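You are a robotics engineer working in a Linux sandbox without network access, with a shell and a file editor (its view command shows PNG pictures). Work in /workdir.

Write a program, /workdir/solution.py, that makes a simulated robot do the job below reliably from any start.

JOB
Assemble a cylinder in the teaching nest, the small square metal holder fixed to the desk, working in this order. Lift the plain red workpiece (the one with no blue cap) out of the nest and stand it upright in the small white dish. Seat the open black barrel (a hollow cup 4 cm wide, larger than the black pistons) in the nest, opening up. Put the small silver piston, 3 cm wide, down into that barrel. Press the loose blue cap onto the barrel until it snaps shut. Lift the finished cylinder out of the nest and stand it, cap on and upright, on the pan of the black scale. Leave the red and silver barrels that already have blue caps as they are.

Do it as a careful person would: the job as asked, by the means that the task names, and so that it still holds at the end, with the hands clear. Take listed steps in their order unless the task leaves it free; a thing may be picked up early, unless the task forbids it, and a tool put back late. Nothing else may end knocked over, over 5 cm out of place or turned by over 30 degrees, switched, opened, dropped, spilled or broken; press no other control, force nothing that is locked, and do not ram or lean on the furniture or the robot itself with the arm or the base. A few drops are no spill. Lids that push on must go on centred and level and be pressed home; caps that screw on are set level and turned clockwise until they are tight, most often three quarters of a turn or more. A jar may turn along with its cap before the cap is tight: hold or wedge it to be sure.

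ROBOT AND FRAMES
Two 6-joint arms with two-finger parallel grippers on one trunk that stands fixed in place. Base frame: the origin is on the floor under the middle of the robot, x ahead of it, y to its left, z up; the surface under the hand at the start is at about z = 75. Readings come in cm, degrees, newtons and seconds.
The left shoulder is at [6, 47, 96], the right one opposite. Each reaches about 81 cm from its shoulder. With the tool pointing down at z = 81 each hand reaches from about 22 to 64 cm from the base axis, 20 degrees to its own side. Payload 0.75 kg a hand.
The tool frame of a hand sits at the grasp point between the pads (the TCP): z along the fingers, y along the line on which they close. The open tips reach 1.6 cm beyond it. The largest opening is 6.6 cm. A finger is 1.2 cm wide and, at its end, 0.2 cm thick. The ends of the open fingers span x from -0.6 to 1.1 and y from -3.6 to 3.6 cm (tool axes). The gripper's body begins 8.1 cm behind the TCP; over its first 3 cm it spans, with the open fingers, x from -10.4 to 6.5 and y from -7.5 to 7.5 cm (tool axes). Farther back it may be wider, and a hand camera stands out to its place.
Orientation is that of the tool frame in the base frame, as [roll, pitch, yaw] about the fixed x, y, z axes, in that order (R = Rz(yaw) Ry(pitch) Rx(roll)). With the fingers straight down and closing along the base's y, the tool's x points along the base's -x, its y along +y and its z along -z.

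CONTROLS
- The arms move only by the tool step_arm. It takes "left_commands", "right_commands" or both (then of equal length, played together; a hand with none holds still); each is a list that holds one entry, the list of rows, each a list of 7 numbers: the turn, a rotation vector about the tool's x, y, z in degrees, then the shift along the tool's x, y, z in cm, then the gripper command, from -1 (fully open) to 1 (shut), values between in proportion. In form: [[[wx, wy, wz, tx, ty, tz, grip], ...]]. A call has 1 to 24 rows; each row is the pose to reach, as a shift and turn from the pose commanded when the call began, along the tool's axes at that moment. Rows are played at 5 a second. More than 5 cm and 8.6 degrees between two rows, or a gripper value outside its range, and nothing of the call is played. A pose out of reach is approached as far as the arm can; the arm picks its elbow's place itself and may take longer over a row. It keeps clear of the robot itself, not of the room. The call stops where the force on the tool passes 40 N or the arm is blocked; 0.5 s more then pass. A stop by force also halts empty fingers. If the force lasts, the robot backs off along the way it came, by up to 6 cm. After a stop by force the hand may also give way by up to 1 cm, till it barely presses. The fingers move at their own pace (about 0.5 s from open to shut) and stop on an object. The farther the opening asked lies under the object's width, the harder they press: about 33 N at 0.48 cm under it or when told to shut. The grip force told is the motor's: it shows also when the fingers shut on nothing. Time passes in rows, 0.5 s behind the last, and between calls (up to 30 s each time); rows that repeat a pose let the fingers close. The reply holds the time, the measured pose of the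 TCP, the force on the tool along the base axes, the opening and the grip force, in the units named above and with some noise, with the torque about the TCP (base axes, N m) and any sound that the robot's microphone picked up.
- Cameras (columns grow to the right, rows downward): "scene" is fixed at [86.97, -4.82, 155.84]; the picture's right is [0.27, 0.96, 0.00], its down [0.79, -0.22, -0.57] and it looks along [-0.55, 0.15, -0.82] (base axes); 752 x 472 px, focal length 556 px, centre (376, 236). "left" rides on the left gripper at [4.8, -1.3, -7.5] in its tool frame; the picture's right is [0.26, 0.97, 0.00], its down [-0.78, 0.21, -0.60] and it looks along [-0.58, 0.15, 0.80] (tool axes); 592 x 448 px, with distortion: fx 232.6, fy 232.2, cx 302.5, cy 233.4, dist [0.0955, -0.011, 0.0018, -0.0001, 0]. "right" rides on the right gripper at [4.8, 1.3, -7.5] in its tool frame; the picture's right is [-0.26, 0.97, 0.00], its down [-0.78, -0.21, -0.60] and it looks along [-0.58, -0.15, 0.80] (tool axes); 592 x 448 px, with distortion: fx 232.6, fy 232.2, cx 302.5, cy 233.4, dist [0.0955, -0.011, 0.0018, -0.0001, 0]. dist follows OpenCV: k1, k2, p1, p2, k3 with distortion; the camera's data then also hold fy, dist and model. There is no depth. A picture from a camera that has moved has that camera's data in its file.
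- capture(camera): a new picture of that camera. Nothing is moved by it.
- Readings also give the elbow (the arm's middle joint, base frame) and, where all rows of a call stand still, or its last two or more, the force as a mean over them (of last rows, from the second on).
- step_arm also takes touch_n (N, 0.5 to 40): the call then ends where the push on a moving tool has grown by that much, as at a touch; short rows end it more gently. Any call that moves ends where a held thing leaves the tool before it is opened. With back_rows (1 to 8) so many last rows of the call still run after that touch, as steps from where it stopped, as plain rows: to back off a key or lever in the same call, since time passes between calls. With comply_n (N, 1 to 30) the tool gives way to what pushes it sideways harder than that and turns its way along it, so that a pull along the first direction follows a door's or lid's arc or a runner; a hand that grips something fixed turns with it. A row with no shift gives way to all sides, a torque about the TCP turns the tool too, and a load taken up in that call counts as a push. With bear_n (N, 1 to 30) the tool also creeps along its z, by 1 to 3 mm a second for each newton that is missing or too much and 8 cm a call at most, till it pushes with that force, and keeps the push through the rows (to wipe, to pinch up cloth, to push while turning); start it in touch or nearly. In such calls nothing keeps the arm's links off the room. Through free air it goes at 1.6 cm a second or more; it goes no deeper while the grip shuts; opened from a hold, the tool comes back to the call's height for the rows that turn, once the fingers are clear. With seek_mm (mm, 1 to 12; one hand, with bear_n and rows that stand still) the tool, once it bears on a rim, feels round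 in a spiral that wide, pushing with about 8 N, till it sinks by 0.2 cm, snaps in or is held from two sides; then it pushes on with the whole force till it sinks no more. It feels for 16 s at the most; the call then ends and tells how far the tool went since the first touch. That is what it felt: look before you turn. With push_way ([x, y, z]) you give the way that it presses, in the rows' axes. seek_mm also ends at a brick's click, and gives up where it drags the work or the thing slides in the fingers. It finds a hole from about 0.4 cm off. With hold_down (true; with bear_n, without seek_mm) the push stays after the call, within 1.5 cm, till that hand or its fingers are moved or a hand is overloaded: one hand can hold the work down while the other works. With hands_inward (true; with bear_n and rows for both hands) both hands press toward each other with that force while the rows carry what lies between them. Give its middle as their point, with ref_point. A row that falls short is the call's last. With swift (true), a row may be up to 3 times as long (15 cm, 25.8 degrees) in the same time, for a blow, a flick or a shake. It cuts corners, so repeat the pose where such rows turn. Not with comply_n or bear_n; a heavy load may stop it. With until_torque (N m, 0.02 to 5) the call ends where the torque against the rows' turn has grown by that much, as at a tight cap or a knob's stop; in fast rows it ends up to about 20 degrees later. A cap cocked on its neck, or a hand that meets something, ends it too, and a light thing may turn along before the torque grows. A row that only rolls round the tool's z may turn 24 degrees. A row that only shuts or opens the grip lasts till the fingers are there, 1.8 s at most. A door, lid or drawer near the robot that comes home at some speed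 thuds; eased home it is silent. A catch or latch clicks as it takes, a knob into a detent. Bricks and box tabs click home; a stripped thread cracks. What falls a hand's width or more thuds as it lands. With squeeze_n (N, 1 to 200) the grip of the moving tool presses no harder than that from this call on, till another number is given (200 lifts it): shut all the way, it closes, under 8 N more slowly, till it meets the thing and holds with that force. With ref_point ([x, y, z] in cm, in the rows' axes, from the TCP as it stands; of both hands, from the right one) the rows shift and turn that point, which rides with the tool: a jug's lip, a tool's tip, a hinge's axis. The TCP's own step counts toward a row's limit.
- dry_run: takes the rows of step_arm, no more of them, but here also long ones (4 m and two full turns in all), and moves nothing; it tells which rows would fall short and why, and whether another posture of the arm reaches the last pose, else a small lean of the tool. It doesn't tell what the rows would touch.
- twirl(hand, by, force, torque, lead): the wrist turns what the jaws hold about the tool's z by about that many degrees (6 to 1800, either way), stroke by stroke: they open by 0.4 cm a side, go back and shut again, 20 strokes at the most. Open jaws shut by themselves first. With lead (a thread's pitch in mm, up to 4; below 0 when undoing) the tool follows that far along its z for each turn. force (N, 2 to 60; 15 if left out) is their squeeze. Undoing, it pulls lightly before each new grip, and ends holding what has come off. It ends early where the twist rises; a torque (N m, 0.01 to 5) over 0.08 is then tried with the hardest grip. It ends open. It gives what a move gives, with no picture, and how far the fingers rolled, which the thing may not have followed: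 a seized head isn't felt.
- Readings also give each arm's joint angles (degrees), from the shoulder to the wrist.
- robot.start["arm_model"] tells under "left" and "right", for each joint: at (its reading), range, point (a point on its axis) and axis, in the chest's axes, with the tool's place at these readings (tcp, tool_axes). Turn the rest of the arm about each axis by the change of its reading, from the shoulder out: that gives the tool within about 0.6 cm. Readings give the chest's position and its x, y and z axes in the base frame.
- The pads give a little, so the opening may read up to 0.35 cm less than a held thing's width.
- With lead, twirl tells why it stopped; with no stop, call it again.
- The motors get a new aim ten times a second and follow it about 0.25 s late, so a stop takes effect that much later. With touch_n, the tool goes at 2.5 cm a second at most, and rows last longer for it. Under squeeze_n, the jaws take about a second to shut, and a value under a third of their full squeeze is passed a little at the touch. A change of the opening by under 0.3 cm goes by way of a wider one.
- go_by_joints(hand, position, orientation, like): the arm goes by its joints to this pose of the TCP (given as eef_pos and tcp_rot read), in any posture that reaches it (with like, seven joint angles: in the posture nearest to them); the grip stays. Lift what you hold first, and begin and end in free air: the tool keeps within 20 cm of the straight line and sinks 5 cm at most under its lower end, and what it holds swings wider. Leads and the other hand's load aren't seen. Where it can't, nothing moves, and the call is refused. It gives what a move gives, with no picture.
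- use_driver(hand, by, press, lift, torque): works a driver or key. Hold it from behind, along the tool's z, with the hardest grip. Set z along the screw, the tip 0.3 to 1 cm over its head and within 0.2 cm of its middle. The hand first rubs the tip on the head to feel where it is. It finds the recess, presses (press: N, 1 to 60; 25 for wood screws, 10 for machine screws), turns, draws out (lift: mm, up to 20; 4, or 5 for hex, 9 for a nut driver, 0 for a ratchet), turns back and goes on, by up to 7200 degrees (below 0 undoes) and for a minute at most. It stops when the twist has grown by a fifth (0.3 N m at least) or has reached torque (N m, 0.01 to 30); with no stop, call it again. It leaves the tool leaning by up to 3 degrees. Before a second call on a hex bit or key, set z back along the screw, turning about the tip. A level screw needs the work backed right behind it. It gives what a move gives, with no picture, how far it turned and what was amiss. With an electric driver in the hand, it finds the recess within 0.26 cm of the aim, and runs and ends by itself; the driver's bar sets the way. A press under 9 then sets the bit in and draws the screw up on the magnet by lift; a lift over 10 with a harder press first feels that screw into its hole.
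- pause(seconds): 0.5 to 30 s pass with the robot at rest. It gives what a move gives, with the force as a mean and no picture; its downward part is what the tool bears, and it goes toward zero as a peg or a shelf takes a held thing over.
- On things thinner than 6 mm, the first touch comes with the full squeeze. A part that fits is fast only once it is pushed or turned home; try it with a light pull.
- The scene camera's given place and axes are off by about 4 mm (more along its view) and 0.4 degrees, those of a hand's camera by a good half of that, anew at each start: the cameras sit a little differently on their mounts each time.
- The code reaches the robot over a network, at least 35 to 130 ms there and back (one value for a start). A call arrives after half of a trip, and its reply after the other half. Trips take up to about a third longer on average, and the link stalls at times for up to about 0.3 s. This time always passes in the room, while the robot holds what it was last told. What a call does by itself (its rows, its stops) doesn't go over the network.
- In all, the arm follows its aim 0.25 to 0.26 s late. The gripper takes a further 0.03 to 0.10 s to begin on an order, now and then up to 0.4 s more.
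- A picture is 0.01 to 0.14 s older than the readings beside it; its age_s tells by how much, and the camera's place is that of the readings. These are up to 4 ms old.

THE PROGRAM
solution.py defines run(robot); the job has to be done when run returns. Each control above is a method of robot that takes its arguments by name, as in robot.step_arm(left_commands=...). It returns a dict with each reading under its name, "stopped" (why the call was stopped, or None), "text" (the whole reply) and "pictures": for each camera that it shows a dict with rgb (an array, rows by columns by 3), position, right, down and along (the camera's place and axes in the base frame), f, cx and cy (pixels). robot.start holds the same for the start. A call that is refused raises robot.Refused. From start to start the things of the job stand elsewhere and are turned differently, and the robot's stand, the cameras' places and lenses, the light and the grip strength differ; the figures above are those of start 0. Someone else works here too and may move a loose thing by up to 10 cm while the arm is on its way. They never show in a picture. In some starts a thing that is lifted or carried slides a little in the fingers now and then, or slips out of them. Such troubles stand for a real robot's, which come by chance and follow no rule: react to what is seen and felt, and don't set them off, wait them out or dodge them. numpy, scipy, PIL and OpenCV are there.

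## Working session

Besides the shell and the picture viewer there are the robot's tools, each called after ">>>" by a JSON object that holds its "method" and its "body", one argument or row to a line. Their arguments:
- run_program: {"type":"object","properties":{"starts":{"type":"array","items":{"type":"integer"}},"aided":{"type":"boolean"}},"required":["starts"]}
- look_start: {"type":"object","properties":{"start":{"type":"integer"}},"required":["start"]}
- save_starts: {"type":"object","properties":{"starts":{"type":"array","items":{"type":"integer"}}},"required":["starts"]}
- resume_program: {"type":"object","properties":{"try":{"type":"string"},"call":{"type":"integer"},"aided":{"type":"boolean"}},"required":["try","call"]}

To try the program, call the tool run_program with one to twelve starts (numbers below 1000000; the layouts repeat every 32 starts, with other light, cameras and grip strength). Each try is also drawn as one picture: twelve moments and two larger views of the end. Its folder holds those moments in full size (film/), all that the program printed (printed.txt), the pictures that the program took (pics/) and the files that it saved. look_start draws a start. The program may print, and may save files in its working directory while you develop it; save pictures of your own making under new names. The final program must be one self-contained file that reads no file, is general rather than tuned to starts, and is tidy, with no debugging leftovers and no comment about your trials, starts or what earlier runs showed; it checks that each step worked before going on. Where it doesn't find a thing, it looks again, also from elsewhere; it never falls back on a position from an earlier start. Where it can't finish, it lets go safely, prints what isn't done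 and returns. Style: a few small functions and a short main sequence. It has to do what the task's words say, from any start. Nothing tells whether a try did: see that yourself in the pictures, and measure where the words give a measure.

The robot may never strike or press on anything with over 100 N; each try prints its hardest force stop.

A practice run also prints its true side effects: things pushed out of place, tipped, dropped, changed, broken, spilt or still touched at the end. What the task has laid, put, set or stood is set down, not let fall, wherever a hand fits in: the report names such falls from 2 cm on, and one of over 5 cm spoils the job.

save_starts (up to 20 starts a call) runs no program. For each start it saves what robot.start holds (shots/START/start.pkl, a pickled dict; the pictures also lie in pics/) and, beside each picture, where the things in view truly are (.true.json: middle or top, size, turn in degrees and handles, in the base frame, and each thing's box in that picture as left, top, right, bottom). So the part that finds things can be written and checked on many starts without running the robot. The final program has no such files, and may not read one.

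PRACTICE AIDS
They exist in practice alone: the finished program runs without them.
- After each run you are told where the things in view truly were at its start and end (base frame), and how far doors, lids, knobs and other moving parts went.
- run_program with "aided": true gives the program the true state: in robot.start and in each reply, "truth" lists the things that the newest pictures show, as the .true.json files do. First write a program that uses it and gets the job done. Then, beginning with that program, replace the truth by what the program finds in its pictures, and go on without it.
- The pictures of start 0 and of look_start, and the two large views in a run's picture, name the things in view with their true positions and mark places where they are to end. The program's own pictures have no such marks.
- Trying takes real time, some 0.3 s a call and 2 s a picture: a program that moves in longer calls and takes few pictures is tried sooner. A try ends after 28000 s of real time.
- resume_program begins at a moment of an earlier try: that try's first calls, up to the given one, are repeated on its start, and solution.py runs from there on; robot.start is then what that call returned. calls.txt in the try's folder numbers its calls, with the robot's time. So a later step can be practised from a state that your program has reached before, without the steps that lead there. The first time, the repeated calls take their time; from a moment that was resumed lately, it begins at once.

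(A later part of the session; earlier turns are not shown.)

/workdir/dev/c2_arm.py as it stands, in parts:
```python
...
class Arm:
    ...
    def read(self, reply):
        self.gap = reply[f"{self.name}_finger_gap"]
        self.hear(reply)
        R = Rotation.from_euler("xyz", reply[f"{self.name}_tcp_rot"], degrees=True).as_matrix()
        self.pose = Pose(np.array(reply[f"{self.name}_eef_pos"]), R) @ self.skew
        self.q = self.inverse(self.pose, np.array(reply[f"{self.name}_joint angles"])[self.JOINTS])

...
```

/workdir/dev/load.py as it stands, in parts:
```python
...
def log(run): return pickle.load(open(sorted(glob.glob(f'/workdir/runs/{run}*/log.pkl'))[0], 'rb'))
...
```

```bash
cd /workdir && cat dev/c6_*.py; cat dev/hook.py dev/build.sh dev/z_end.py
```

```text
# ---------------------------------------------------------------- planning

def obstacles(view, middle, nest):
    """Points that fill what stands around the middle, judged by colour."""
    points, rgb, shown = plan_view(view, DESK + 1.3, middle, 14, 0.5)
    tops = 1.8 * shown * (colour_map(rgb, "silver") < 0.5)
    points, rgb, shown = plan_view(view, DESK + 3.3, middle, 14, 0.5)
    tops[shown * colour_map(rgb, "blue") > 0.5] = 3.3
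    tops[points[..., 0] < PLATFORM[0] + 0.5] = PLATFORM[1] - DESK
    distance = np.linalg.norm((points - nest)[..., :2], axis=-1)
    tops[distance < 4.2], tops[distance < 2.6] = 5.0, 7.1
    return np.vstack([points[tops > z] + (z - 3.3) * UP for z in np.arange(0.3, 8.3, 0.5)])


def sweep(part):
    """Points (tool frame) that must be free for gripping the part: fingers, rails, camera and its line of sight."""
    space = grid(np.arange(-2.2, 2.5, 0.6), np.arange(-6.6, 6.7, 0.6), np.arange(1.5, -5, -0.8)).reshape(-1, 3)
    camera = grid(np.arange(3.5, 6.6), np.arange(-3, 3.1), [-7.5, -9, -11]).reshape(-1, 3)
    rails = grid([-3.5, -0.5, 2.5], [-7.5, -6, 6, 7.5], [-8.1]).reshape(-1, 3)
    sight = [np.linspace([x, 0, z], PINCH, 14)[:-4] for x, z in ((4.8, -7.5), (4.0, -13))]
    return np.vstack([space[in_fingers(space, part.width + 1.6, 0.1)], camera, rails, *sight,
                      space[in_fingers(space, OPEN, 0.1)] + PINCH - SIGHT])


def strain(hand, tool, points, tree):
    """How hard a tool pose is for the arm, how near it brings the points to the obstacles, and how it has fared."""
    stretch = np.linalg.norm(tool @ [[0, 0, -20], [0, 0, -26]] + 3 * UP - hand.shoulder, axis=1).max()
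    x, _, z = (tool @ BODY).T
    floor = np.where((x < PLATFORM[0] + 3) & (BODY[:, 0] < 0), PLATFORM[1], DESK)
    with suppress(Trouble):
        if 22 < stretch < 58.5 and np.all(z > floor + 1):
            q = hand.posture(tool)
            if (margin := min(*(q - hand.limits[0]), *(hand.limits[1] - q))) > 3:
                crowding = 1.3 - tree.query(tool @ points)[0]
                failed = [2 - np.linalg.norm([*(tool.p - old.p) / 2, *rotvec(tool.R @ old.R.T) / 25]) for old in hand.failures]
                return np.sum(np.clip([*crowding, *failed, (stretch - 53.5) / 2, (32 - q[4]) / 7, 8 - margin], 0, None) ** 2)
    return np.inf


def best_turn(hand, part, foot, around, lean):
    """The easiest way to turn the hand for gripping the part on the point foot: cost, tool axes."""
    way, points, tree = foot - hand.shoulder, sweep(part), cKDTree(around)
    turns = {aside: leaning(np.degrees(np.arctan2(way[1], way[0])) + aside, lean) for aside in range(-75, 76, 15)}
    liberty = 25 if part.tilt and not len(around) else 50       # the wrist gives way when it presses sideways
    return min(((strain(hand, grasp(part, foot, R), points, tree) + (aside / liberty) ** 2 + (lean / 30) ** 2, R)
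                for aside, R in turns.items()), key=first)


def plan(hands, part, *stations):
    """The hand best suited to take the part from one station (foot, obstacles) to another, and its tool axes at each."""
    options = [(hand, [best_turn(hand, part, *station, lean - tilt) for station, tilt in zip(stations, (0, part.tilt))])
               for hand in hands for lean in range(4, 60, 6)]
    hand, turns = min(options, key=lambda option: sum(cost for cost, R in option[1]))
    if any(cost == np.inf for cost, R in turns):
        raise Trouble(f"the {part.name} is out of reach")
    note("plan", part.name, hand.name, [(round(float(c), 1), round(angle(R[:, 2], -UP)), hand.posture(grasp(part, s[0], R)).round().tolist()) for (c, R), s in zip(turns, stations)])
    return hand, *[R for cost, R in turns]


def holds(hand, part, pose, around):
    """The ways to grip a fallen part: cost, tool axes."""
    points, tree = sweep(part), cKDTree(around)
    for heading, lean in grid(range(0, 360, 20), range(-46, 66, 5)).reshape(-1, 2):
        R = leaning(heading, lean)
        along = R[:, 1] @ pose.axis * pose.axis
        closing = along if part.endwise else R[:, 1] - along
        if np.linalg.norm(closing) > 0.89:
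            R = swing(R[:, 1], closing) @ R
            cost = strain(hand, grasp(part, pose.p, R), points, tree)
            if cost < np.inf:
                yield cost + (lean / 60) ** 2 + (R[2, 1] / 0.15) ** 2, R


def most_upright(ways, axis):
    """Of these ways to hold a part, with that axis in the tool's frame, the best for laying it down: cost, tool axes."""
    return min(((cost + max(20, angle(R @ axis, UP)) / 8, R) for cost, R in ways), key=first, default=(np.inf, None))


def plan_righting(hands, part, pose, around, view, nest):
    """The hand, grip and tool axes for taking the fallen part, and the spot and the ways for laying it down."""
    options = []
    for hand in hands:
        spot = clearing(view, hand.shoulder) + 2 * UP
        ways = sorted(holds(hand, part, Pose(spot), obstacles(view, spot, nest)), key=first)[:200]
        options += [(cost + most_upright(ways, pose.axis @ R)[0], hand, grip, R, spot, ways)
                    for grip in part.grips for cost, R in holds(hand, grip, pose, around)]
    cost, *best = min(options, key=first, default=[np.inf])
    if cost == np.inf:
        raise Trouble(f"the {part.name} lies out of reach")
    note("righting", part.name, best[0].name, cost, "endwise", best[1].endwise, "residual", angle(most_upright(best[4], pose.axis @ best[2])[1] @ best[2].T @ pose.axis, UP), "spot", best[3], best[0].posture(grasp(part, pose.p, best[2])))
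    return best


# ---------------------------------------------------------------- the job

def likelihood(view, thing, pose, score):
    """How sure it is that a spotted thing is there, and how it ranks among others like it."""
    def share(model, start):
        return fit(view, model.outline, start, [1, 1, 0.5], [2, 2, 5], (2.5, 1.5, 1.5))[1]

    own = share(thing, pose)
    if thing is CAP:        # the loose one, rather than one that sits on a barrel
        ray = view.pose.p - pose.p - 1.1 * UP
        return score ** 2 * own, own - share(CYLINDER, pose + 2.2 * (ray / ray[2] - UP))
    if thing is CYLINDER and pose.p[2] < DESK + 3:      # the black one, not the red or the silver one
        own *= blackness(view, pose)
    return score ** 2 * own, score ** 2 * own


class Job:
    """The two hands and what is known about the desk."""

    def __init__(self, robot):
        sounds = []
        self.robot, self.hands = robot, [Hand(robot, "left", sounds), Hand(robot, "right", sounds)]
        self.nest = None        # middle of the nest's floor
        self.before = None      # the desk as it was when the step began, once a try at it has failed
        self.sites = {}         # what parts are put on: pose and obstacles, till a close look misses it there
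        self.refuted = []       # things and places where a close look did not find them
        self.delivery = None    # the hand that last carried the part, the base thing's pose, the tool's axes there

    def clear_for(self, user=None):
        for hand in self.hands:
            if hand is not user:
                hand.park()

    def views(self):
        """Fresh views of the desk: from the scene camera, then from the hands at several places."""
        eye = np.array(self.robot.start["pictures"]["scene"]["position"])
        for stance in sorted((0, 1), key=lambda s: 0.05 * s + sum(hand.hides(s, eye) for hand in self.hands)):
            for hand in self.hands:
                hand.park(stance)
            yield View(hand.hear(self.robot.capture(camera="scene"))["pictures"]["scene"])
        for inward, distance in ((50, 46), (20, 46), (55, 30), (20, 32)):
            for hand in self.hands:
                self.clear_for(hand)
                R = leaning(-inward * np.sign(hand.shoulder[1]), 5)
                hand.travel(Pose(hand.shoulder + distance * ahead(R), R))
                yield hand.look()

    def sightings(self, view, thing, areas):
        """Where the view shows the thing, in one of the areas (middle, reach) or else on the desk, the likeliest first."""
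        if self.before and view.tool is None and thing in FALLEN:
            yield from self.strays(view, thing)
        for middle, reach in [*areas, (MIDDLE + 0.2 * UP, 40)]:
            places = [(*likelihood(view, thing, pose, score), pose) for score, pose in spot(view, thing, middle[2:], middle, reach, 6)
                      if not any(other is thing and np.linalg.norm(p - pose.p) < 2 for other, p in self.refuted)]
            note("sight", thing.name, [(round(float(a), 2), round(float(b), 2), p.p.round(1).tolist()) for a, b, p in places if a > 0.15])
            yield from (pose for sure, rank, pose in sorted(places, key=lambda place: -place[1]) if sure > 0.22)

    def beside(self, point):
        """The obstacles around a part that has fallen there."""
        around = obstacles(self.before, point, self.nest)
        return around[np.linalg.norm(around - point, axis=1) > 2.6]

    def strays(self, view, part):
        """Where the part has turned up since its step began. If it has toppled there, it is turned instead."""
        model = FALLEN[part]
        for point in changes(self.before, view, model.colour, self.nest):
            if aim := self.attempt(plan, self.hands, model, (point + 2 * UP, self.beside(point))):
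                hand, R = aim
                self.clear_for(hand)
                close, pose, share = hand.examine(model, point, R)
                foot = Pose(pose @ (model.bodies[:, 1].min() * UP))
                note("stray", part.name, point, pose.p, angle(pose.axis, UP), share)
                if share > 0.5 and not (angle(pose.axis, UP) < 20 and is_bystander(close, part, foot)):
                    if angle(pose.axis, UP) > 10:
                        self.turn_up(model, pose, view)
                    yield foot

    def turn_up(self, model, pose, view):
        """Lay the fallen part down on an empty spot, as near to upright as one turn of a hand brings it."""
        hand, grip, R, spot, ways = plan_righting(self.hands, model, pose, self.beside(pose.p), view, self.nest)
        self.clear_for(hand)
        hand.pick(grip, pose, R)
        hand.lay(spot, most_upright(ways, hand.held.axis)[1])
        raise Trouble(f"the {model.name} had toppled")

    def find(self, thing, *areas):
        """The thing's pose and the obstacles around it."""
        for view in self.views():
            for pose in self.sightings(view, thing, areas):
                if pose.p[2] > DESK + 3:
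                    return pose, NOTHING
                return pose, obstacles(view.cover(thing, pose) if isinstance(thing, Part) else view, pose.p, self.nest)
        self.refuted = []
        raise Trouble(f"the {thing.name} is not to be seen")

    def site(self, base):
        """The pose of what a part is put on, and the obstacles around it."""
        if self.nest is None:
            self.nest = self.find(WORKPIECE, (MIDDLE + NEST.seat[2] * UP, 40))[0].p
        if base in (NEST, BARREL):
            return Pose(self.nest - (base is NEST) * NEST.seat[2] * UP), NOTHING
        if base not in self.sites:
            self.sites[base] = self.find(base)
        return self.sites[base]

    def carry(self, part, base, place):
        """One try at taking the part to the base thing."""
        site, around = self.site(base)
        areas = [(self.nest + 2.3 * (base is BARREL) * UP, 2.5)] + [(site @ base.seat, 10)] * (base is SCALE)
        source, near = self.find(part, *areas)
        hand, taking, giving = plan(self.hands, part, (source.p, near), (site @ base.seat, around))
        self.clear_for(hand)
        hand.pick(part, source, taking)
        self.delivery = hand, site, giving
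        site = hand.bring(base, site, giving)
        self.delivery = hand, site, giving
        place(hand, site @ base.seat, giving)

    def confirm(self, part, base):
        """Raise Trouble unless the part is seen where its step puts it."""
        hand, site, R = self.delivery
        self.clear_for(hand)
        pose = hand.inspect({PISTON: BARREL, CAP: CYLINDER}.get(part, part), site.p if base is BARREL else site @ base.seat, R)
        if part in (CAP, CYLINDER) and not hand.snapped:
            raise Trouble("the cap has not snapped shut")
        if part is PISTON:
            view = hand.look()
            rod, rim = (np.median(sample(view.rgb, view.project(pose @ circle(*ring)[:, :3]))) for ring in ((0.15, 2.3), (1.78, 2.5)))
            note("piston light", rod / rim)
            if rod < 2 * rim:
                raise Trouble("the piston is not in the barrel")
        if base is NEST:
            self.nest = pose.p * [1, 1, 0] + self.nest[2] * UP
        if base is DISH:
            site, share = base.locate(hand.look().cover(part, pose), site, 4.0)
            note("base", base.name, share, pose.p - site @ base.seat)
            if share < 0.8 * base.clarity:
                raise Missing(base, site)
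        if base is SCALE:
            site = self.find(base)[0]
            note("base", base.name, pose.p - site @ base.seat)
        if base is not BARREL and np.linalg.norm((pose.p - site @ base.seat)[:2]) > base.room:
            raise Trouble(f"the {part.name} does not stand on the {base.name}")

    def attempt(self, action, *arguments):
        """What the action gives, or True; False if it does not go through."""
        try:
            return action(*arguments) or True
        except (Trouble, self.robot.Refused) as trouble:
            print(f"Setback: {trouble}")
            note("TROUBLE", trouble)
            if isinstance(trouble, Missing):
                self.sites.pop(trouble.thing, None)
                if action == self.carry:
                    self.refuted.append((trouble.thing, trouble.pose.p))
            for hand in self.hands:     # a stop resets the commands of both arms
                hand.command = None
            return False

    def put(self, part, base, place):
        """Take the part to the base thing till it is seen to be there. Returns whether it is."""
        self.before = self.delivery = None
        before = next(self.views())
        for _ in range(TRIES):
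            self.attempt(self.carry, part, base, place)
            if self.delivery and self.attempt(self.confirm, part, base):
                return True
            if sum(hand.knocks for hand in self.hands) > 2:
                break
            self.before = before
        return False


STEPS = [("stand the red workpiece in the dish", WORKPIECE, DISH, Hand.set_down),
         ("seat the barrel in the nest", BARREL, NEST, Hand.set_down),
         ("put the piston into the barrel", PISTON, BARREL, Hand.insert),
         ("press the cap onto the barrel", CAP, BARREL, Hand.press_on),
         ("stand the cylinder on the scale", CYLINDER, SCALE, Hand.set_down)]


def run(robot):
    job = Job(robot)
    for number, (task, *step) in enumerate(STEPS):
        if not job.put(*step):
            print("Not done:", "; ".join(task for task, *_ in STEPS[number:]))
            break
    else:
        print("The cylinder is assembled and stands on the scale.")
    job.attempt(job.clear_for)


# ---------------- dev hooks
import pickle as _pk, time as _t
LOG = []
class Spy:
    def __init__(s, robot):
        s._r = robot; s.start = robot.start; s.Refused = robot.Refused; s.truth = robot.start.get("truth")
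        if "RESUME" in globals():
            import glob
            old = _pk.load(open(glob.glob(f"/workdir/runs/{RESUME[0]}*/log.pkl")[0], "rb"))
            s.old = old; s.start = dict(old[0]["r"]); s.now = robot.pause(seconds=0.5)
        LOG.append(dict(call="start", kw={}, r=dict(s.start)))
    def __getattr__(s, name):
        f = getattr(s._r, name)
        def g(**kw):
            if JOBS: LOG[-1]["state"] = snapshot(JOBS[-1])
            r = f(**kw)
            if "truth" in r: s.truth = r["truth"]
            LOG.append(dict(call=name, kw=kw, r=dict(r)))
            return r
        return g
    def true(s, name, key="centre"):
        return [t for t in s.truth if t["name"] == name and key in t]
JOBS = []
_init = Job.__init__
def _job(self, robot): _init(self, robot); JOBS.append(self)
Job.__init__ = _job
_PARTS = dict(WORKPIECE=WORKPIECE, BARREL=BARREL, PISTON=PISTON, CAP=CAP, CYLINDER=CYLINDER)
def snapshot(job):
    pk = lambda p: p and (p.p, p.R)
    return dict(nest=job.nest, hands=[dict(eye=pk(h.eye), skew=pk(h.skew), held=pk(h.held), source=pk(h.source), opening=h.opening, calibrated=h.calibrated,
                part=next((k for k, v in _PARTS.items() if v is h.part), None)) for h in job.hands])
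def restored(robot, index):
    job = Job(robot); st = robot.old[index]["state"]; job.nest = st["nest"]
    for h, d in zip(job.hands, st["hands"]):
        h.eye, h.skew, h.held = [d[k] and Pose(*d[k]) for k in ("eye", "skew", "held")]
        h.source, h.opening, h.calibrated, h.part = d["source"] and Pose(*d["source"]), d["opening"], d["calibrated"], _PARTS.get(d["part"])
        h.read(robot.now)
    return job
def note(*a):
    NOTES.write(f"[{len(LOG) - 1}] " + " ".join(str(np.round(x, 2)) if isinstance(x, (np.ndarray, float, np.floating)) else str(x) for x in a) + "\n"); NOTES.flush()
def dev(main):
    def run(robot):
        global NOTES
        NOTES = open("notes.txt", "w")
        np.set_printoptions(suppress=True, linewidth=200)
        try: main(Spy(robot))
        finally: _pk.dump(LOG, open("log.pkl", "wb"))
    return run
#!/bin/bash
cd /workdir; cat dev/c[0-9]_*.py dev/hook.py "$@" > solution.py; python3 -m py_compile solution.py
run = dev(run)
```

```bash
cd /workdir && cat tmp/sub.py tmp/n.sh tmp/h1.py tmp/h2.py dev/load.py tmp/n1.py tmp/n2.py tmp/d10.py; ls runs | tail -30; df -h . | tail -1
```

```text
def sub(path, old, new):
    s = open(path).read(); assert s.count(old) == 1, (path, old, s.count(old)); open(path, 'w').write(s.replace(old, new))
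def between(path, a, b, new):
    s = open(path).read(); i = s.index(a); j = s.index(b, i) if b else len(s); open(path, 'w').write(s[:i] + new + s[j:])
G, A, V, T, H, J = ['/workdir/dev/' + n for n in 'c1_geom.py c2_arm.py c3_view.py c4_things.py c5_hand.py c6_job.py'.split()]
#!/bin/bash
# n.sh RUN_start a b : notes between calls
cat /workdir/runs/$1/notes.txt | grep -v "steer\|sink\|\[\]$" | sed 's/  */ /g; s/\[ /[/g' | cut -c1-${4:-150} | awk -F'[][]' -v a=$2 -v b=$3 '$2>=a && $2<=b'
exec(open('dev/load.py').read())
L=log(sys.argv[1]); ims=[]
for i in map(int,sys.argv[2:]):
    pic=list(L[i]['r']['pictures'].values())[0]
    ims.append(cv2.resize(pic['rgb'][:,:,::-1],(444,336),interpolation=cv2.INTER_AREA)); cv2.putText(ims[-1],str(i),(5,20),0,.7,(0,0,255),2)
sheet(ims,4)
exec(open('dev/load.py').read())
L=log(sys.argv[1])
def ids(a):
    for x in a:
        if '-' in x: lo,hi=x.split('-'); yield from range(int(lo),int(hi)+1)
        else: yield int(x)
for i in [i for i in ids(sys.argv[2:]) if i<len(L)]:
    r=L[i]['r']; tr=[t for t in r.get('truth',[]) if 'centre' in t and t['name'] in('silver piston','black cylinder barrel','blue barrel cap') and t['centre'][2]>79]
    h=[k[:-9] for k in L[i]['kw'] if k.endswith('_commands')]
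    print(i,L[i]['call'],[(t['name'][:5],t['centre'],t['tilt']) for t in tr],r.get(h[0]+'_eef_pos') if h else '',r.get('heard',''))
import glob, pickle, json, sys, time
def note(*a): pass
for _f in sorted(glob.glob('/workdir/dev/c[0-9]_*.py')): exec(compile(open(_f).read(), _f, 'exec'))
np.set_printoptions(suppress=True, linewidth=200, precision=2)
def start(i): return pickle.load(open(f'/workdir/shots/{i}/start.pkl', 'rb'))
def things(i):
    out = []
    for c in ['scene', 'left', 'right']: out += json.load(open(f'/workdir/shots/{i}/pics/000_{c}.true.json'))['things']
    return out
def truth(i):
    out = {}
    for t in things(i):
        n = t['name'] + ('' if 'centre' in t else ' top')
        if n == 'blue barrel cap' and t['centre'][2] > 76.5: n = 'capped'
        out[n] = t
    if 'teaching nest on the desk top' in out:
        N = np.array(out['teaching nest on the desk top']['top'])
        for n, d in (('parts scale', (8.5, 19.5, -2.9)), ('silver piston', (11.2, -2, -2.4)), ('blue barrel cap', (16.5, -17.5, -3.25))):
            out.setdefault(n, dict(centre=(N + d).tolist()))
    return out
def log(run): return pickle.load(open(sorted(glob.glob(f'/workdir/runs/{run}*/log.pkl'))[0], 'rb'))
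def draw(view, items, box=None, k=3, gamma=0.8, size=70, text=None):
    """items: list of (outline, pose)"""
    pts = [view.project((pose @ o(pose.inv @ view.pose.p)[:, :3])[view.shows(pose @ o(pose.inv @ view.pose.p)[:, :3])]) for o, pose in items]
    c = view.project(items[0][1] @ items[0][0](np.array([9., 0, 9]))[:, :3].mean(0)) if box is None else np.array(box)
    x, y = np.clip(c - size, -390, 500).astype(int)
    im = cv2.copyMakeBorder(view.picture['rgb'], 400, 600, 400, 600, 0)[y + 400:y + 400 + 2 * size, x + 400:x + 400 + 2 * size, ::-1]
    im = cv2.resize((255 * (im / 255) ** gamma).astype('uint8'), None, fx=k, fy=k, interpolation=cv2.INTER_CUBIC)
    for P, col in zip(pts, [(0, 255, 0), (255, 0, 255), (0, 255, 255)] * 3):
        for q in P: cv2.circle(im, tuple((((q - [x, y] + .5) * k - .5) * 16).round().astype(int)), 12, col, -1, cv2.LINE_AA, 4)
    if text: cv2.putText(im, text, (3, 16), 0, 0.55, (0, 0, 255), 2)
    return im
def sheet(ims, cols, path='/workdir/tmp/z.png'):
    ims = list(ims) + [np.zeros_like(ims[0])] * (-len(ims) % cols)
    cv2.imwrite(path, np.vstack([np.hstack(ims[k:k + cols]) for k in range(0, len(ims), cols)]))
def views(L, name, err=(0, 0, 0)):
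    """index -> View of hand camera, tool pose from the camera pose (no skew)"""
    s = L[0]['r']; gap = OPEN; out = {}
    mount = Pose(np.array(s[name + '_eef_pos']), Rotation.from_euler('xyz', s[name + '_tcp_rot'], degrees=True).as_matrix()).inv @ camera_pose(s['pictures'][name])
    for i, l in enumerate(L):
        gap = l['r'].get(name + '_finger_gap', gap)
        if l['call'] == 'capture' and l['kw']['camera'] == name:
            pic = l['r']['pictures'][name]; tool = camera_pose(pic) @ mount.inv
            v = View(pic, tool @ (mount + np.array(err)), tool, gap); v.truth = l['r'].get('truth')
            out[i] = v
    return out
class _Fake: Refused = KeyError
def joints(L, name):
    """call index -> (commanded joints per row, joints before, joints after, pose after)"""
    r = _Fake(); r.start = L[0]['r']; arm = Arm(r, name); out = {}; cmd = None
    for i, l in enumerate(L[1:], 1):
        q0 = arm.q.copy()
        if l['call'] == 'go_by_joints' and l['kw']['hand'] == name:
            cmd = Pose(np.array(l['kw']['position']), Rotation.from_euler('xyz', l['kw']['orientation'], degrees=True).as_matrix()); arm.read(l['r'])
        elif l['call'] == 'step_arm' and name + '_commands' in l['kw']:
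            poses = [cmd @ Pose(np.array(x[3:6]), turn(x[:3])) for x in l['kw'][name + '_commands'][0]]; cmd = poses[-1]
            arm.read(l['r']); qs = []; q = arm.q
            for p in poses[::-1]: q = arm.inverse(p, q); qs.append(q)
            out[i] = (np.array(qs[::-1]), q0, arm.q.copy(), arm.pose)
    return out, arm
exec(open('dev/load.py').read())
import re,os
cases=[]
for d in sorted(glob.glob('runs/02[5678]_start*')+glob.glob('runs/03*_start*')):
    if not os.path.exists(d+'/notes.txt'): continue
    N=open(d+'/notes.txt').read().split('\n'); L=None
    for k,l in enumerate(N):
        m=re.match(r'\[(\d+)\] (\w+) measure (nest|white dish) \[(.*?)\] \[(.*?)\] ([\d.]+)',l)
        if not m: continue
        rest=[x for x in N[k+1:k+45]]; sd=None; fol=[]
        for x in rest:
            if 'TROUBLE' in x or ' measure ' in x: break
            if f:=re.match(r'\[(\d+)\] \w+ follow (?:nest|white dish) \[(.*?)\] \[(.*?)\] ([\d.]+)',x): fol.append((int(f[1]),np.array(f[2].split(),float),np.array(f[3].split(),float),float(f[4])))
            if f:=re.match(r'\[(\d+)\] set down \[(.*?)\]',x): sd=np.array(f[2].split(),float); break
        if sd is None or not fol: continue
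        L=L or pickle.load(open(d+'/log.pkl','rb')); i=int(m[1]); hi=['left','right'].index(m[2])
        def pack(i):
            st=L[i]['state']['hands'][hi]; s0=L[0]['r']; name=m[2]
            mount=Pose(np.array(s0[name+'_eef_pos']),Rotation.from_euler('xyz',s0[name+'_tcp_rot'],degrees=True).as_matrix()).inv@camera_pose(s0['pictures'][name])
            pic=L[i]['r']['pictures'][name]; tool=camera_pose(pic)@mount.inv@Pose(*st['skew'])
            return dict(pic=pic,tool=(tool.p,tool.R),eye=st['eye'],held=st['held'],part=st['part'])
        try: views_=[pack(i)]+[pack(f[0]) for f in fol]
        except KeyError: continue
        p=np.array(m[4].split(),float)
        yaw=0
        cases.append(dict(run=os.path.basename(d),i=i,thing=m[3],p=p,share=float(m[6]),fol=fol,sd=sd,views=views_,nest=L[i]['state']['nest']))
        if abs(sd[2])>0.25 or np.abs(fol[-1][2]).max()>3.5: print(os.path.basename(d),i,m[3],p,m[6],[(f[1],f[2],f[3]) for f in fol[-1:]],sd)
pickle.dump(cases,open('tmp/nestcases.pkl','wb')); print(len(cases),sum(c['thing']=='nest' for c in cases))
exec(open('dev/load.py').read())
from multiprocessing import Pool
cv2.setNumThreads(1)
cases=[c for c in pickle.load(open('tmp/nestcases.pkl','rb')) if c['thing']=='nest']
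def mk(v):
    tool=Pose(*v['tool']); part=globals()[v['part']]
    return View(v['pic'],tool@Pose(*v['eye']),tool,3.9).cover(part,tool@Pose(*v['held']))
def one(c):
    view=mk(c['views'][0]); exp=Pose(c['nest']-3.8*UP); t=time.time(); out=[]
    for dz in (-0.9,-0.45,0,0.45,0.9):
      for yaw in (-3,0,3):
        g=align(view,NEST.outline,exp@Pose(dz*UP,turn([0,0,yaw])),(2.4,2.4,0.15),[0.15]*3)
        pose,share=fit(view,NEST.outline,g,0.5,(2,2,4))
        sh=[share]; p=pose
        for v in c['views'][1:]:
            p,s=fit(mk(v),NEST.outline,p,0.5,2.0); sh.append(s)
        out.append((dz,yaw,pose.p,pose.R,sh,p.p,p.R))
    return out,time.time()-t
if __name__=='__main__':
    with Pool(2) as P: res=P.map(one,cases,1)
    pickle.dump(res,open('tmp/n2.pkl','wb'))
    for c,(out,t) in zip(cases,res):
        z=c['fol'][-1][1][2]+c['sd'][2]
        out.sort(key=lambda o:-o[4][0]); best=out[0]
        alt=[o for o in out if abs(o[2][2]-best[2][2])>0.35][:1]
        f=lambda o:'dz %.2f %s tilt %.1f'%(o[2][2]-z,np.array(o[4]),angle(o[6][:,2],UP))
        print(c['run'],'old %.2f'%(c['p'][2]-z),'|',f(best),'|',*[f(o) for o in alt])
    print(np.mean([t for _,t in res]))
exec(open('tmp/cs.py').read())
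from multiprocessing import Pool
cv2.setNumThreads(1)
def hview(L,i):
    e=L[i]; name=e['kw']['camera']; pic=e['r']['pictures'][name]; s=L[0]['r']
    mount=Pose(np.array(s[name+'_eef_pos']),Rotation.from_euler('xyz',s[name+'_tcp_rot'],degrees=True).as_matrix()).inv@camera_pose(s['pictures'][name])
    st=L[i-1]['state']['hands'][name=='right']; tool=camera_pose(pic)@mount.inv@Pose(*st['skew'])
    return View(pic,tool@Pose(*st['eye']),tool,6.6)
def one(a):
    run,i,part,pt=a; v=hview(log(run),i); m=FALLEN[globals()[part]]; t=time.time()
    pose,share=m.locate(v,Pose(np.array([*pt,76.7])),3.3)
    print(run,i,pose.p,round(angle(pose.axis,UP)),round(share,2),round(time.time()-t),flush=True)
    return draw(v,[(m.outline,pose)],k=2,text=f'{angle(pose.axis,UP):.0f} {share:.2f}')
if __name__=='__main__':
  with Pool(2) as P: sheet(P.map(one,[('027_start4',107,'BARREL',(55.5,-9.25)),('027_start4',115,'BARREL',(55.5,-9.25)),('027_start5',480,'CYLINDER',(54,10)),('027_start5',490,'CYLINDER',(55.5,6.5)),('027_start11',216,'PISTON',(56,-.25)),('027_start2',54,'WORKPIECE',(25.75,14)),('027_start1',167,'BARREL',(55.5,-11.25)),('027_start9',106,'BARREL',(56.75,-10))],1),4)
028_start45
028_start46
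028_start49
028_start50
028_start51
029_start46
030_start64
030_start65
030_start66
030_start67
030_start68
030_start69
030_start70
030_start71
030_start72
030_start73
030_start74
030_start75
031_start102
031_start76
031_start77
031_start78
031_start79
031_start80
031_start81
031_start82
031_start83
031_start96
031_start97
031_start98
/dev/vda        252G   11G   71G  14% /
```

```bash
cd /workdir && tmp/n.sh 031_start98 0 90 220
```

```text
[2] sight red workpiece [(0.56, 0.56, [47.0, -6.5, 78.8])]
[3] sight white dish [(0.68, 0.68, [29.0, 10.3, 75.2])]
[4] sight red workpiece [(0.59, 0.59, [47.0, -6.5, 78.8])]
[4] plan red workpiece right [(0.5, 22, [45.0, 40.0, 79.0, 0.0, 39.0, -0.0]), (0.7, 22, [68.0, 51.0, 65.0, 0.0, 42.0, -0.0])]
[9] right calibrate [-0.25 -0.03 0.35] 0.97
[9] right measure red workpiece [47.41 -6.25 79.03] [2.23 -2.64] 0.83
[11] right follow red workpiece [47.73 -6.54 79.11] [-0.46 -0.19] 0.8 skew [3.19 0.26 -1.31]
[13] right follow red workpiece [47.68 -6.59 79.12] [0.16 0.26] 0.79 skew [3.02 0.72 -1.23]
[15] right follow red workpiece [47.7 -6.57 79.11] [0.04 -0.22] 0.79 skew [2.95 0.43 -1.21]
[15] grasp [-0.01 0.11 -0.07]
[19] right held [1.15 0.01 2.83] [-0.38 -0. -0.93] 0.83 3.86
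[21] right held [1.14 0.01 2.83] [-0.38 -0. -0.93] 0.87 3.86
[21] right measure white dish [29.39 10.41 75.47] [0.34 0.53] 0.89
[23] right held [1.14 0.01 2.83] [-0.38 -0. -0.93] 0.84 3.86
[23] right follow white dish [29.58 10.52 75.46] [-1.21 1.15] 0.81 skew [3.12 0.55 -1.28]
[25] right held [1.14 0.01 2.83] [-0.38 -0. -0.93] 0.89 3.86
[25] right follow white dish [29.59 10.55 75.47] [-1.03 0.89] 0.85 skew [3.12 0.55 -1.28]
[32] set down [0.08 0.37 0.22]
[38] right measure red workpiece [29.84 10.97 75.83] [-0.07 0.14] 0.86
[38] inspect red workpiece [0.24 0.44 0.17]
[39] base white dish 0.96 [0.09 0.23 0.13]
[46] sight black barrel [(0.67, 0.67, [56.2, -23.8, 75.2])]
[46] plan black barrel right [(0.3, 16, [24.0, 43.0, 81.0, 5.0, 40.0, -4.0]), (0.3, 16, [44.0, 42.0, 73.0, 4.0, 48.0, -3.0])]
[50] right measure black barrel [56.25 -23.75 75.2 ] [0. 0.] 0
[53] right measure black barrel [56.25 -23.75 75.2 ] [0. 0.] 0
[53] TROUBLE the black barrel is not at [56.2 -23.8 75.2]
[59] VIEW [('red workpiece', [29.5, 11.1, 76.6], 0), ('black cylinder', [56.8, -23.7, 76.2], 0), ('silver piston', [59.7, -8.5, 76.4], 0), ('blue barrel ca', [65.0, -24.0, 75.5], 0)]
[59] plan black barrel left [(0.0, 4, [45.0, 36.0, 88.0, 0.0, 52.0, -0.0])]
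[62] left calibrate [-0. 0.3 0.25] 0.97
[62] stray black barrel [40.5 12.75 76.3 ] [43.81 10.41 78.24] 56.65 0.54
[62] righting black barrel left 3.16 endwise False residual 16.51 spot [30. -12.5 77. ] [45.68 45.11 71.08 -5.14 62.8 43.8 ]
[64] left measure black barrel [45.53 12.98 78.88] [50.03 -4.17] 0.73
[66] left follow black barrel [45.45 13. 78.88] [50.31 -2.82] 0.3 skew [0. 0. 0.]
[67] left measure black barrel [46.01 12.62 77.25] [50.76 -4.44] 0.74
[67] TROUBLE the black barrel is not at [45.5 13. 78.9]
[72] VIEW [('red workpiece', [29.5, 11.1, 76.6], 0), ('black cylinder', [56.8, -23.7, 76.2], 0), ('silver piston', [59.7, -8.5, 76.4], 0), ('blue barrel ca', [65.0, -24.0, 75.5], 0)]
[72] plan black barrel left [(0.0, 4, [45.0, 34.0, 92.0, 0.0, 50.0, -0.0])]
[75] stray black barrel [39.5 13.75 76.3 ] [36.08 10.4 75.35] 2.27 0.05
[75] plan black barrel left [(0.3, 16, [55.0, 45.0, 72.0, 0.0, 47.0, -0.0])]
[77] stray black barrel [39.25 -0.25 76.3 ] [35.92 -3.42 75.88] 6.09 0.02
[77] plan black barrel left [(1.0, 4, [18.0, 21.0, 116.0, 0.0, 39.0, -0.0])]
[80] stray black barrel [42.25 35.5 76.3 ] [45.51 35.18 78.41] 93.29 0.31
[82] VIEW [('red workpiece', [29.5, 11.1, 76.6], 0), ('black cylinder', [56.8, -23.7, 76.2], 0), ('silver piston', [59.7, -8.5, 76.4], 0), ('blue barrel ca', [65.0, -24.0, 75.5], 0)]
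[82] plan black barrel left [(0.4, 4, [44.0, 26.0, 107.0, 2.0, 43.0, -17.0])]
[84] stray black barrel [35.75 17.75 76.3 ] [32.08 13.68 75.08] 103.87 0.43
[84] plan black barrel left [(0.0, 4, [52.0, 35.0, 90.0, 0.0, 51.0, -0.0])]
[86] stray black barrel [35.25 9.25 76.3 ] [33.77 11.6 75.87] 83.4 0.16
[86] plan black barrel left [(0.0, 4, [53.0, 22.0, 114.0, 0.0, 40.0, -0.0])]
[88] stray black barrel [29.5 16.25 76.3 ] [30.11 13.71 75.66] 93.33 0.44
[90] VIEW [('red workpiece', [29.5, 11.1, 76.6], 0), ('black cylinder', [56.8, -23.7, 76.2], 0), ('silver piston', [59.7, -8.5, 76.4], 0)]
[90] sight black barrel [(0.21, 0.21, [54.0, -19.1, 75.2])]
```

```bash
cd /workdir && python3 tmp/h1.py 031_start98 46 50 53 59 62 64 66 72
```

```text
(no output)
```

View /workdir/tmp/z.png

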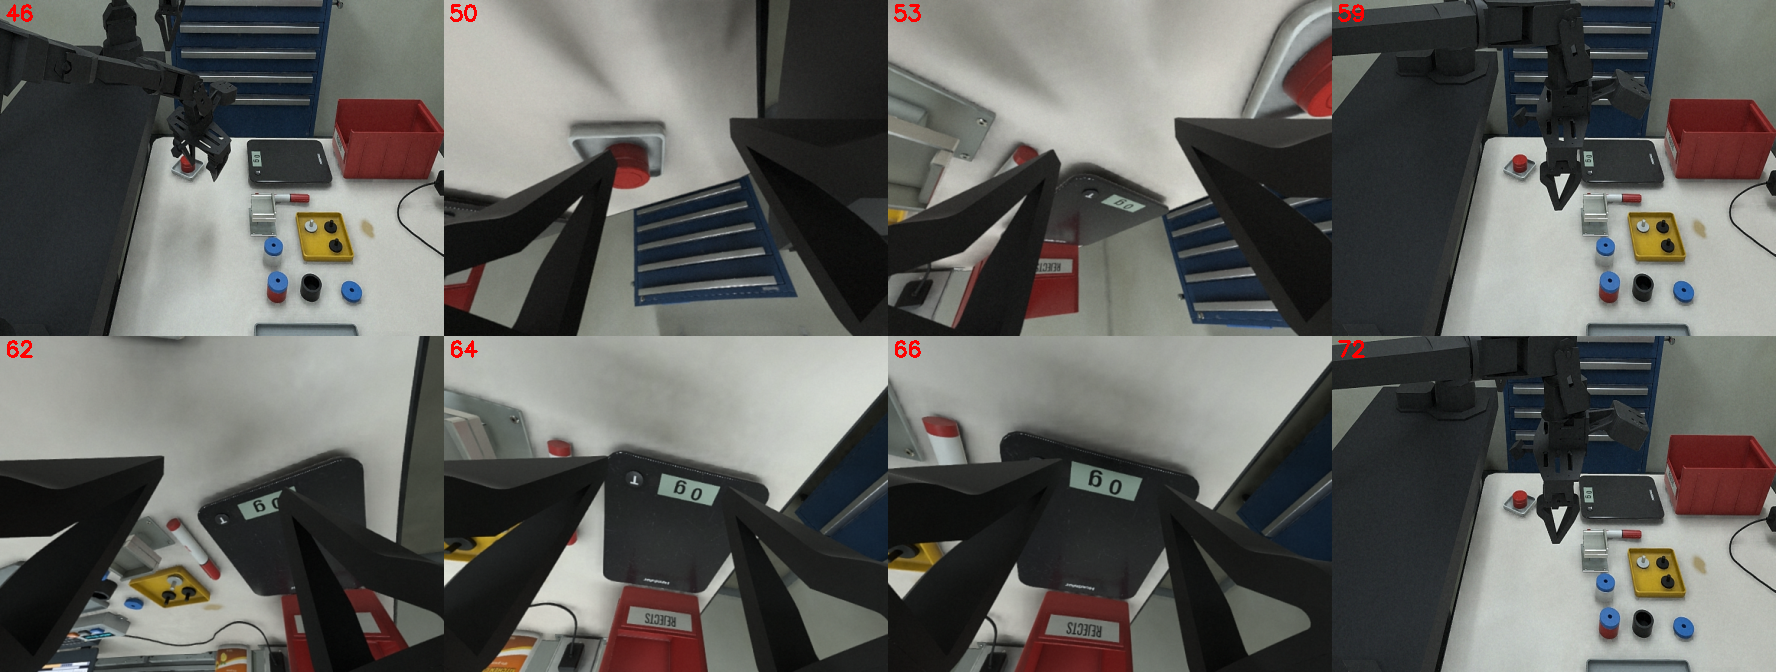

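```bash
cd /workdir && cat > tmp/c1.py <<'E'
exec(open('dev/load.py').read())
L=log(sys.argv[1])
for i in range(int(sys.argv[2]),int(sys.argv[3])+1):
    e=L[i]; r=e['r']; kw=e['kw']
    h=[k[:-9] for k in kw if k.endswith('_commands')] or [kw.get('hand') or kw.get('camera')]
    h=h[0]
    print(i,e['call'],h,len(kw[h+'_commands'][0]) if h+'_commands' in kw else '',r.get(h+'_eef_pos'),r.get(h+'_tcp_rot'),r.get(h+'_joint angles'),r.get('stopped'),list(r.get('pictures',{})), r.get('clock'))
    if len(sys.argv)>4: print('   ',r['text'][:int(sys.argv[4])].replace('\n',' | '))
E
python3 tmp/c1.py 031_start98 38 58; python3 tmp/c1.py 031_start98 47 49 900
```

```text
38 capture right  None None None None ['right'] None
39 capture right  None None None None ['right'] None
40 step_arm left 19 [27.88, 8.25, 107.1] [179.7, -0.3, 179.8] [60.5, 18.1, 0.0, 63.5, 0.2, 98.8, 60.3] None [] 71.6
41 step_arm right 24 [28.91, 9.12, 85.4] [176.2, 22.1, -113.0] [66.5, 43.1, 0.0, 66.3, 5.3, 48.7, -4.0] None [] 72.8
42 step_arm right 6 [29.31, 8.86, 85.79] [176.1, 22.2, -113.8] [66.1, 42.5, 0.0, 66.7, 5.2, 48.8, -3.6] None [] 73.6
43 capture scene  None None None None ['scene'] None
44 step_arm right 24 [22.39, 11.79, 83.49] [-179.8, 28.3, -98.9] [73.3, 42.4, 0.0, 73.4, 5.9, 36.3, -11.7] None [] 75.0
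45 step_arm right 14 [34.85, -3.9, 87.07] [172.3, 16.1, -135.4] [54.3, 27.8, 0.0, 89.3, 6.9, 46.0, 4.4] None [] 78.4
46 capture scene  None None None None ['scene'] None
47 step_arm left 19 [35.25, 33.73, 97.88] [179.9, -0.1, 155.9] [24.5, -4.8, 0.0, 111.4, -0.1, 73.6, 0.4] None [] 85.1
48 step_arm right 24 [24.06, 6.78, 81.07] [175.8, 27.3, -108.5] [69.6, 37.8, 0.0, 87.3, 10.9, 28.2, -11.3] None [] 86.9
49 step_arm right 3 [24.01, 6.86, 81.1] [176.0, 27.5, -107.9] [69.7, 37.9, 0.0, 87.3, 11.0, 28.0, -11.9] None [] 87.7
50 capture right  None None None None ['right'] None
51 step_arm right 24 [24.02, 6.89, 81.1] [176.0, 27.5, -107.9] [69.7, 37.9, 0.0, 87.2, 11.0, 28.0, -11.9] None [] 88.8
52 step_arm right 12 [39.62, 1.81, 81.47] [175.6, 21.1, -126.8] [54.1, 44.2, 0.0, 72.2, 6.0, 42.7, -3.7] None [] 91.8
53 capture right  None None None None ['right'] None
54 go_by_joints left  [35.2, 33.8, 97.83] [179.8, 0.0, 155.9] [24.5, -5.0, 0.0, 111.6, -0.2, 73.4, 0.4] None [] 93.1
55 step_arm left 19 [27.8, 8.21, 107.18] [179.6, -0.4, 179.8] [60.6, 18.2, 0.0, 63.2, 0.2, 99.2, 60.4] None [] 97.5
56 go_by_joints right  [39.7, 1.81, 81.45] [175.6, 21.0, -126.9] [54.0, 44.3, 0.0, 71.9, 6.1, 42.9, -3.7] None [] 98.3
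57 step_arm right 6 [39.63, 1.65, 83.26] [175.7, 20.7, -126.7] [54.0, 42.6, 0.0, 71.4, 5.7, 45.5, -3.4] None [] 100.1
58 step_arm right 23 [39.53, -29.95, 103.34] [177.3, -0.2, 179.3] [25.6, 2.7, 0.0, 91.9, 2.6, 84.4, 26.1] None [] 105.3
47 step_arm left 19 [35.25, 33.73, 97.88] [179.9, -0.1, 155.9] [24.5, -4.8, 0.0, 111.4, -0.1, 73.6, 0.4] None [] 85.1
    clock: 85.1 | left_eef_pos: [35.25, 33.73, 97.88] | left_tcp_rot: [179.9, -0.1, 155.9] | left_ft_force: [13.5, -7.7, 3.2] | left_mean force: [13.68, -7.14, 2.95] | left_wrist_torque: [0.06, 0.34, 0.08] | left_finger_gap: 6.61 | left_gripper_force: 0.1 | left_joint angles: [24.5, -4.8, 0.0, 111.4, -0.1, 73.6, 0.4] | left_elbow: [9.1, 45.61, 126.39] | right_eef_pos: [34.86, -3.95, 87.2] | right_tcp_rot: [172.2, 16.2, -135.4] | right_ft_force: [3.4, 5.1, -5.2] | right_mean force: [3.35, 5.17, -4.52] | right_wrist_torque: [0.13, -0.23, 0.04] | right_finger_gap: 6.58 | right_gripper_force: 0.1 | right_joint angles: [54.2, 27.6, 0.0, 89.3, 6.9, 46.1, 4.5] | right_elbow: [17.2, -31.4, 119.78] | left joints allow a turn about the tool's z of: [170.0, -170.0] | chest position: [0.02, -0.0, 96.0] | chest axes: [[1.0, 0.0, 0.0], [0.0, 1.0, 0.0], [0.0, 0.0, 1.0]]
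48 step_arm right 24 [24.06, 6.78, 81.07] [175.8, 27.3, -108.5] [69.6, 37.8, 0.0, 87.3, 10.9, 28.2, -11.3] None [] 86.9
    clock: 86.9 | left_eef_pos: [35.22, 33.75, 97.86] | left_tcp_rot: [179.9, -0.1, 155.9] | left_ft_force: [12.3, -4.9, 1.4] | left_wrist_torque: [0.04, 0.35, 0.04] | left_finger_gap: 6.61 | left_gripper_force: 0.1 | left_joint angles: [24.5, -4.8, 0.0, 111.5, -0.2, 73.5, 0.4] | left_elbow: [9.1, 45.61, 126.39] | right_eef_pos: [24.06, 6.78, 81.07] | right_tcp_rot: [175.8, 27.3, -108.5] | right_ft_force: [-2.2, -15.4, 6.6] | right_wrist_torque: [-0.39, 0.4, 0.2] | right_finger_gap: 6.53 | right_gripper_force: 0.1 | right_joint angles: [69.6, 37.8, 0.0, 87.3, 10.9, 28.2, -11.3] | right_elbow: [14.0, -25.4, 116.1] | right hand out of reach, approached as far as the arm can: row 5 (row 5: the arm would meet the robot's body; short by 4.5 cm and 7.0 degrees) | right joints allow a turn about the tool's z of: [110.0, 0.0] | chest position: [0.02, -0.0, 96.0] | chest axes: [[1.0, 0.0, 0.0], [0.0, 1.0, 0.0], [0.0, 0.0, 1.0]]
49 step_arm right 3 [24.01, 6.86, 81.1] [176.0, 27.5, -107.9] [69.7, 37.9, 0.0, 87.3, 11.0, 28.0, -11.9] None [] 87.7
    clock: 87.7 | left_eef_pos: [35.21, 33.76, 97.86] | left_tcp_rot: [179.9, -0.1, 155.9] | left_ft_force: [11.1, -5.1, 1.9] | left_wrist_torque: [0.06, 0.24, 0.02] | left_finger_gap: 6.61 | left_gripper_force: 0.1 | left_joint angles: [24.5, -4.9, 0.0, 111.5, -0.2, 73.5, 0.4] | left_elbow: [9.1, 45.61, 126.39] | right_eef_pos: [24.01, 6.86, 81.1] | right_tcp_rot: [176.0, 27.5, -107.9] | right_ft_force: [-2.5, -16.4, 7.5] | right_wrist_torque: [-0.33, 0.35, 0.32] | right_finger_gap: 6.5 | right_gripper_force: 0.0 | right_joint angles: [69.7, 37.9, 0.0, 87.3, 11.0, 28.0, -11.9] | right_elbow: [14.0, -25.29, 116.01] | right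 hand out of reach, approached as far as the arm can: row 1 (row 1: the arm would meet the robot's body; short by 0.5 cm and 0.0 degrees) | right joints allow a turn about the tool's z of: [110.0, 0.0] | chest position: [0.02, -0.0, 96.0] | chest axes: [[1.0, 0.0, 0.0], [0.0, 1.0, 0.0], [0.0, 0.0, 1.0]]
```

```bash
cd /workdir && python3 - <<'E'
exec(open('dev/load.py').read())
L=log('031_start98')
for i in (41,42,44,45,48,49,51,52):
    r=L[i]['r']; print(i,{k:v for k,v in r.items() if 'reach' in k or k=='stopped' or 'short' in k})
import collections,os
C=collections.Counter()
for d in sorted(glob.glob('runs/0[23]*_start*')):
    if not os.path.exists(d+'/log.pkl'): continue
    L=pickle.load(open(d+'/log.pkl','rb'))
    for i,e in enumerate(L):
        for k,v in e['r'].items():
            C[k]+=1
            if 'reach' in k: print(os.path.basename(d),i,k[:12],v)
print(C)
E
```

```text
41 {'stopped': None, 'right hand out of reach, approached as far as the arm can': 'row 3 (row 3: the arm would meet the other arm; short by 1.9 cm and 0.0 degrees)'}
42 {'stopped': None, 'right hand out of reach, approached as far as the arm can': 'row 1 (row 1: the arm would meet the other arm; short by 1.7 cm and 3.0 degrees)'}
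44 {'stopped': None, 'right hand out of reach, approached as far as the arm can': "row 3 (row 3: the arm would meet the robot's body; short by 3.6 cm and 6.0 degrees)"}
45 {'stopped': None}
48 {'stopped': None, 'right hand out of reach, approached as far as the arm can': "row 5 (row 5: the arm would meet the robot's body; short by 4.5 cm and 7.0 degrees)"}
49 {'stopped': None, 'right hand out of reach, approached as far as the arm can': "row 1 (row 1: the arm would meet the robot's body; short by 0.5 cm and 0.0 degrees)"}
51 {'stopped': None, 'right hand out of reach, approached as far as the arm can': "row 1 (row 1: the arm would meet the robot's body; short by 4.5 cm and 5.0 degrees)"}
52 {'stopped': None}
026_start11 129 left hand ou row 5 (row 5: the arm would meet the robot's body; short by 0.6 cm and 0.0 degrees)
027_start3 301 right hand o row 2 (row 2: the arm would meet the robot's body; short by 0.3 cm and 1.0 degrees)
027_start3 349 right hand o row 5 (row 5: the arm would meet the robot's body; short by 0.3 cm and 1.0 degrees)
027_start3 357 right hand o row 3 (row 3: the arm would meet the robot's body; short by 0.9 cm and 2.0 degrees)
027_start3 366 right hand o row 9 (row 9: the arm would meet the robot's body; short by 0.4 cm and 1.0 degrees)
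027_start3 379 right hand o row 1 (row 1: joint 6 at its end (1 is at the shoulder); short by 3.3 cm and 4.0 degrees)
027_start3 416 right hand o row 6 (row 6: the arm would meet the robot's body; short by 0.5 cm and 1.0 degrees)
027_start3 425 right hand o row 17 (row 17: the arm would meet the robot's body; short by 0.3 cm and 1.0 degrees)
027_start3 587 right hand o row 20 (row 20: the arm would meet the robot's body; short by 0.3 cm and 0.0 degrees)
031_start76 64 right hand o row 4 (row 4: the arm would meet the robot's body; short by 0.4 cm and 0.0 degrees)
031_start77 34 right hand o row 4 (row 4: the arm would meet the robot's body; short by 0.4 cm and 0.0 degrees)
031_start77 263 left hand ou row 4 (row 4: joint 2 at its end (1 is at the shoulder); short by 0.3 cm and 1.0 degrees)
031_start98 41 right hand o row 3 (row 3: the arm would meet the other arm; short by 1.9 cm and 0.0 degrees)
031_start98 42 right hand o row 1 (row 1: the arm would meet the other arm; short by 1.7 cm and 3.0 degrees)
031_start98 44 right hand o row 3 (row 3: the arm would meet the robot's body; short by 3.6 cm and 6.0 degrees)
031_start98 48 right hand o row 5 (row 5: the arm would meet the robot's body; short by 4.5 cm and 7.0 degrees)
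031_start98 49 right hand o row 1 (row 1: the arm would meet the robot's body; short by 0.5 cm and 0.0 degrees)
031_start98 51 right hand o row 1 (row 1: the arm would meet the robot's body; short by 4.5 cm and 5.0 degrees)
Counter({'stopped': 21077, 'text': 21077, 'truth': 21077, 'pictures': 21077, 'clock': 14673, 'left_eef_pos': 14673, 'left_tcp_rot': 14673, 'left_ft_force': 14673, 'left_wrist_torque': 14673, 'left_finger_gap': 14673, 'left_gripper_force': 14673, 'left_joint angles': 14673, 'left_elbow': 14673, 'right_eef_pos': 14673, 'right_tcp_rot': 14673, 'right_ft_force': 14673, 'right_wrist_torque': 14673, 'right_finger_gap': 14673, 'right_gripper_force': 14673, 'right_joint angles': 14673, 'right_elbow': 14673, 'chest position': 14673, 'chest axes': 14673, "right joints allow a turn about the tool's z of": 10163, 'taken': 6404, "left joints allow a turn about the tool's z of": 4032, 'left_mean force': 3534, 'right_mean force': 3534, 'stops so far': 418, 'arm_model': 90, 'heard': 87, 'right hand out of reach, approached as far as the arm can': 16, 'stopped in row 8 (right hand)': 8, 'stopped in row 7 (left hand)': 5, 'stopped in row 13 (right hand)': 3, 'stopped in row 11 (left hand)': 3, 'stopped in row 8 (left hand)': 2, 'left hand out of reach, approached as far as the arm can': 2, 'stopped in row 5 (right hand)': 2, 'stopped in row 2 (left hand)': 2, 'stopped in row 9 (left hand)': 2, 'stopped in row 20 (right hand)': 1, 'stopped in row 16 (left hand)': 1, 'stopped in row 16 (right hand)': 1, 'stopped in row 21 (right hand)': 1, 'stopped in row 14 (right hand)': 1})
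```

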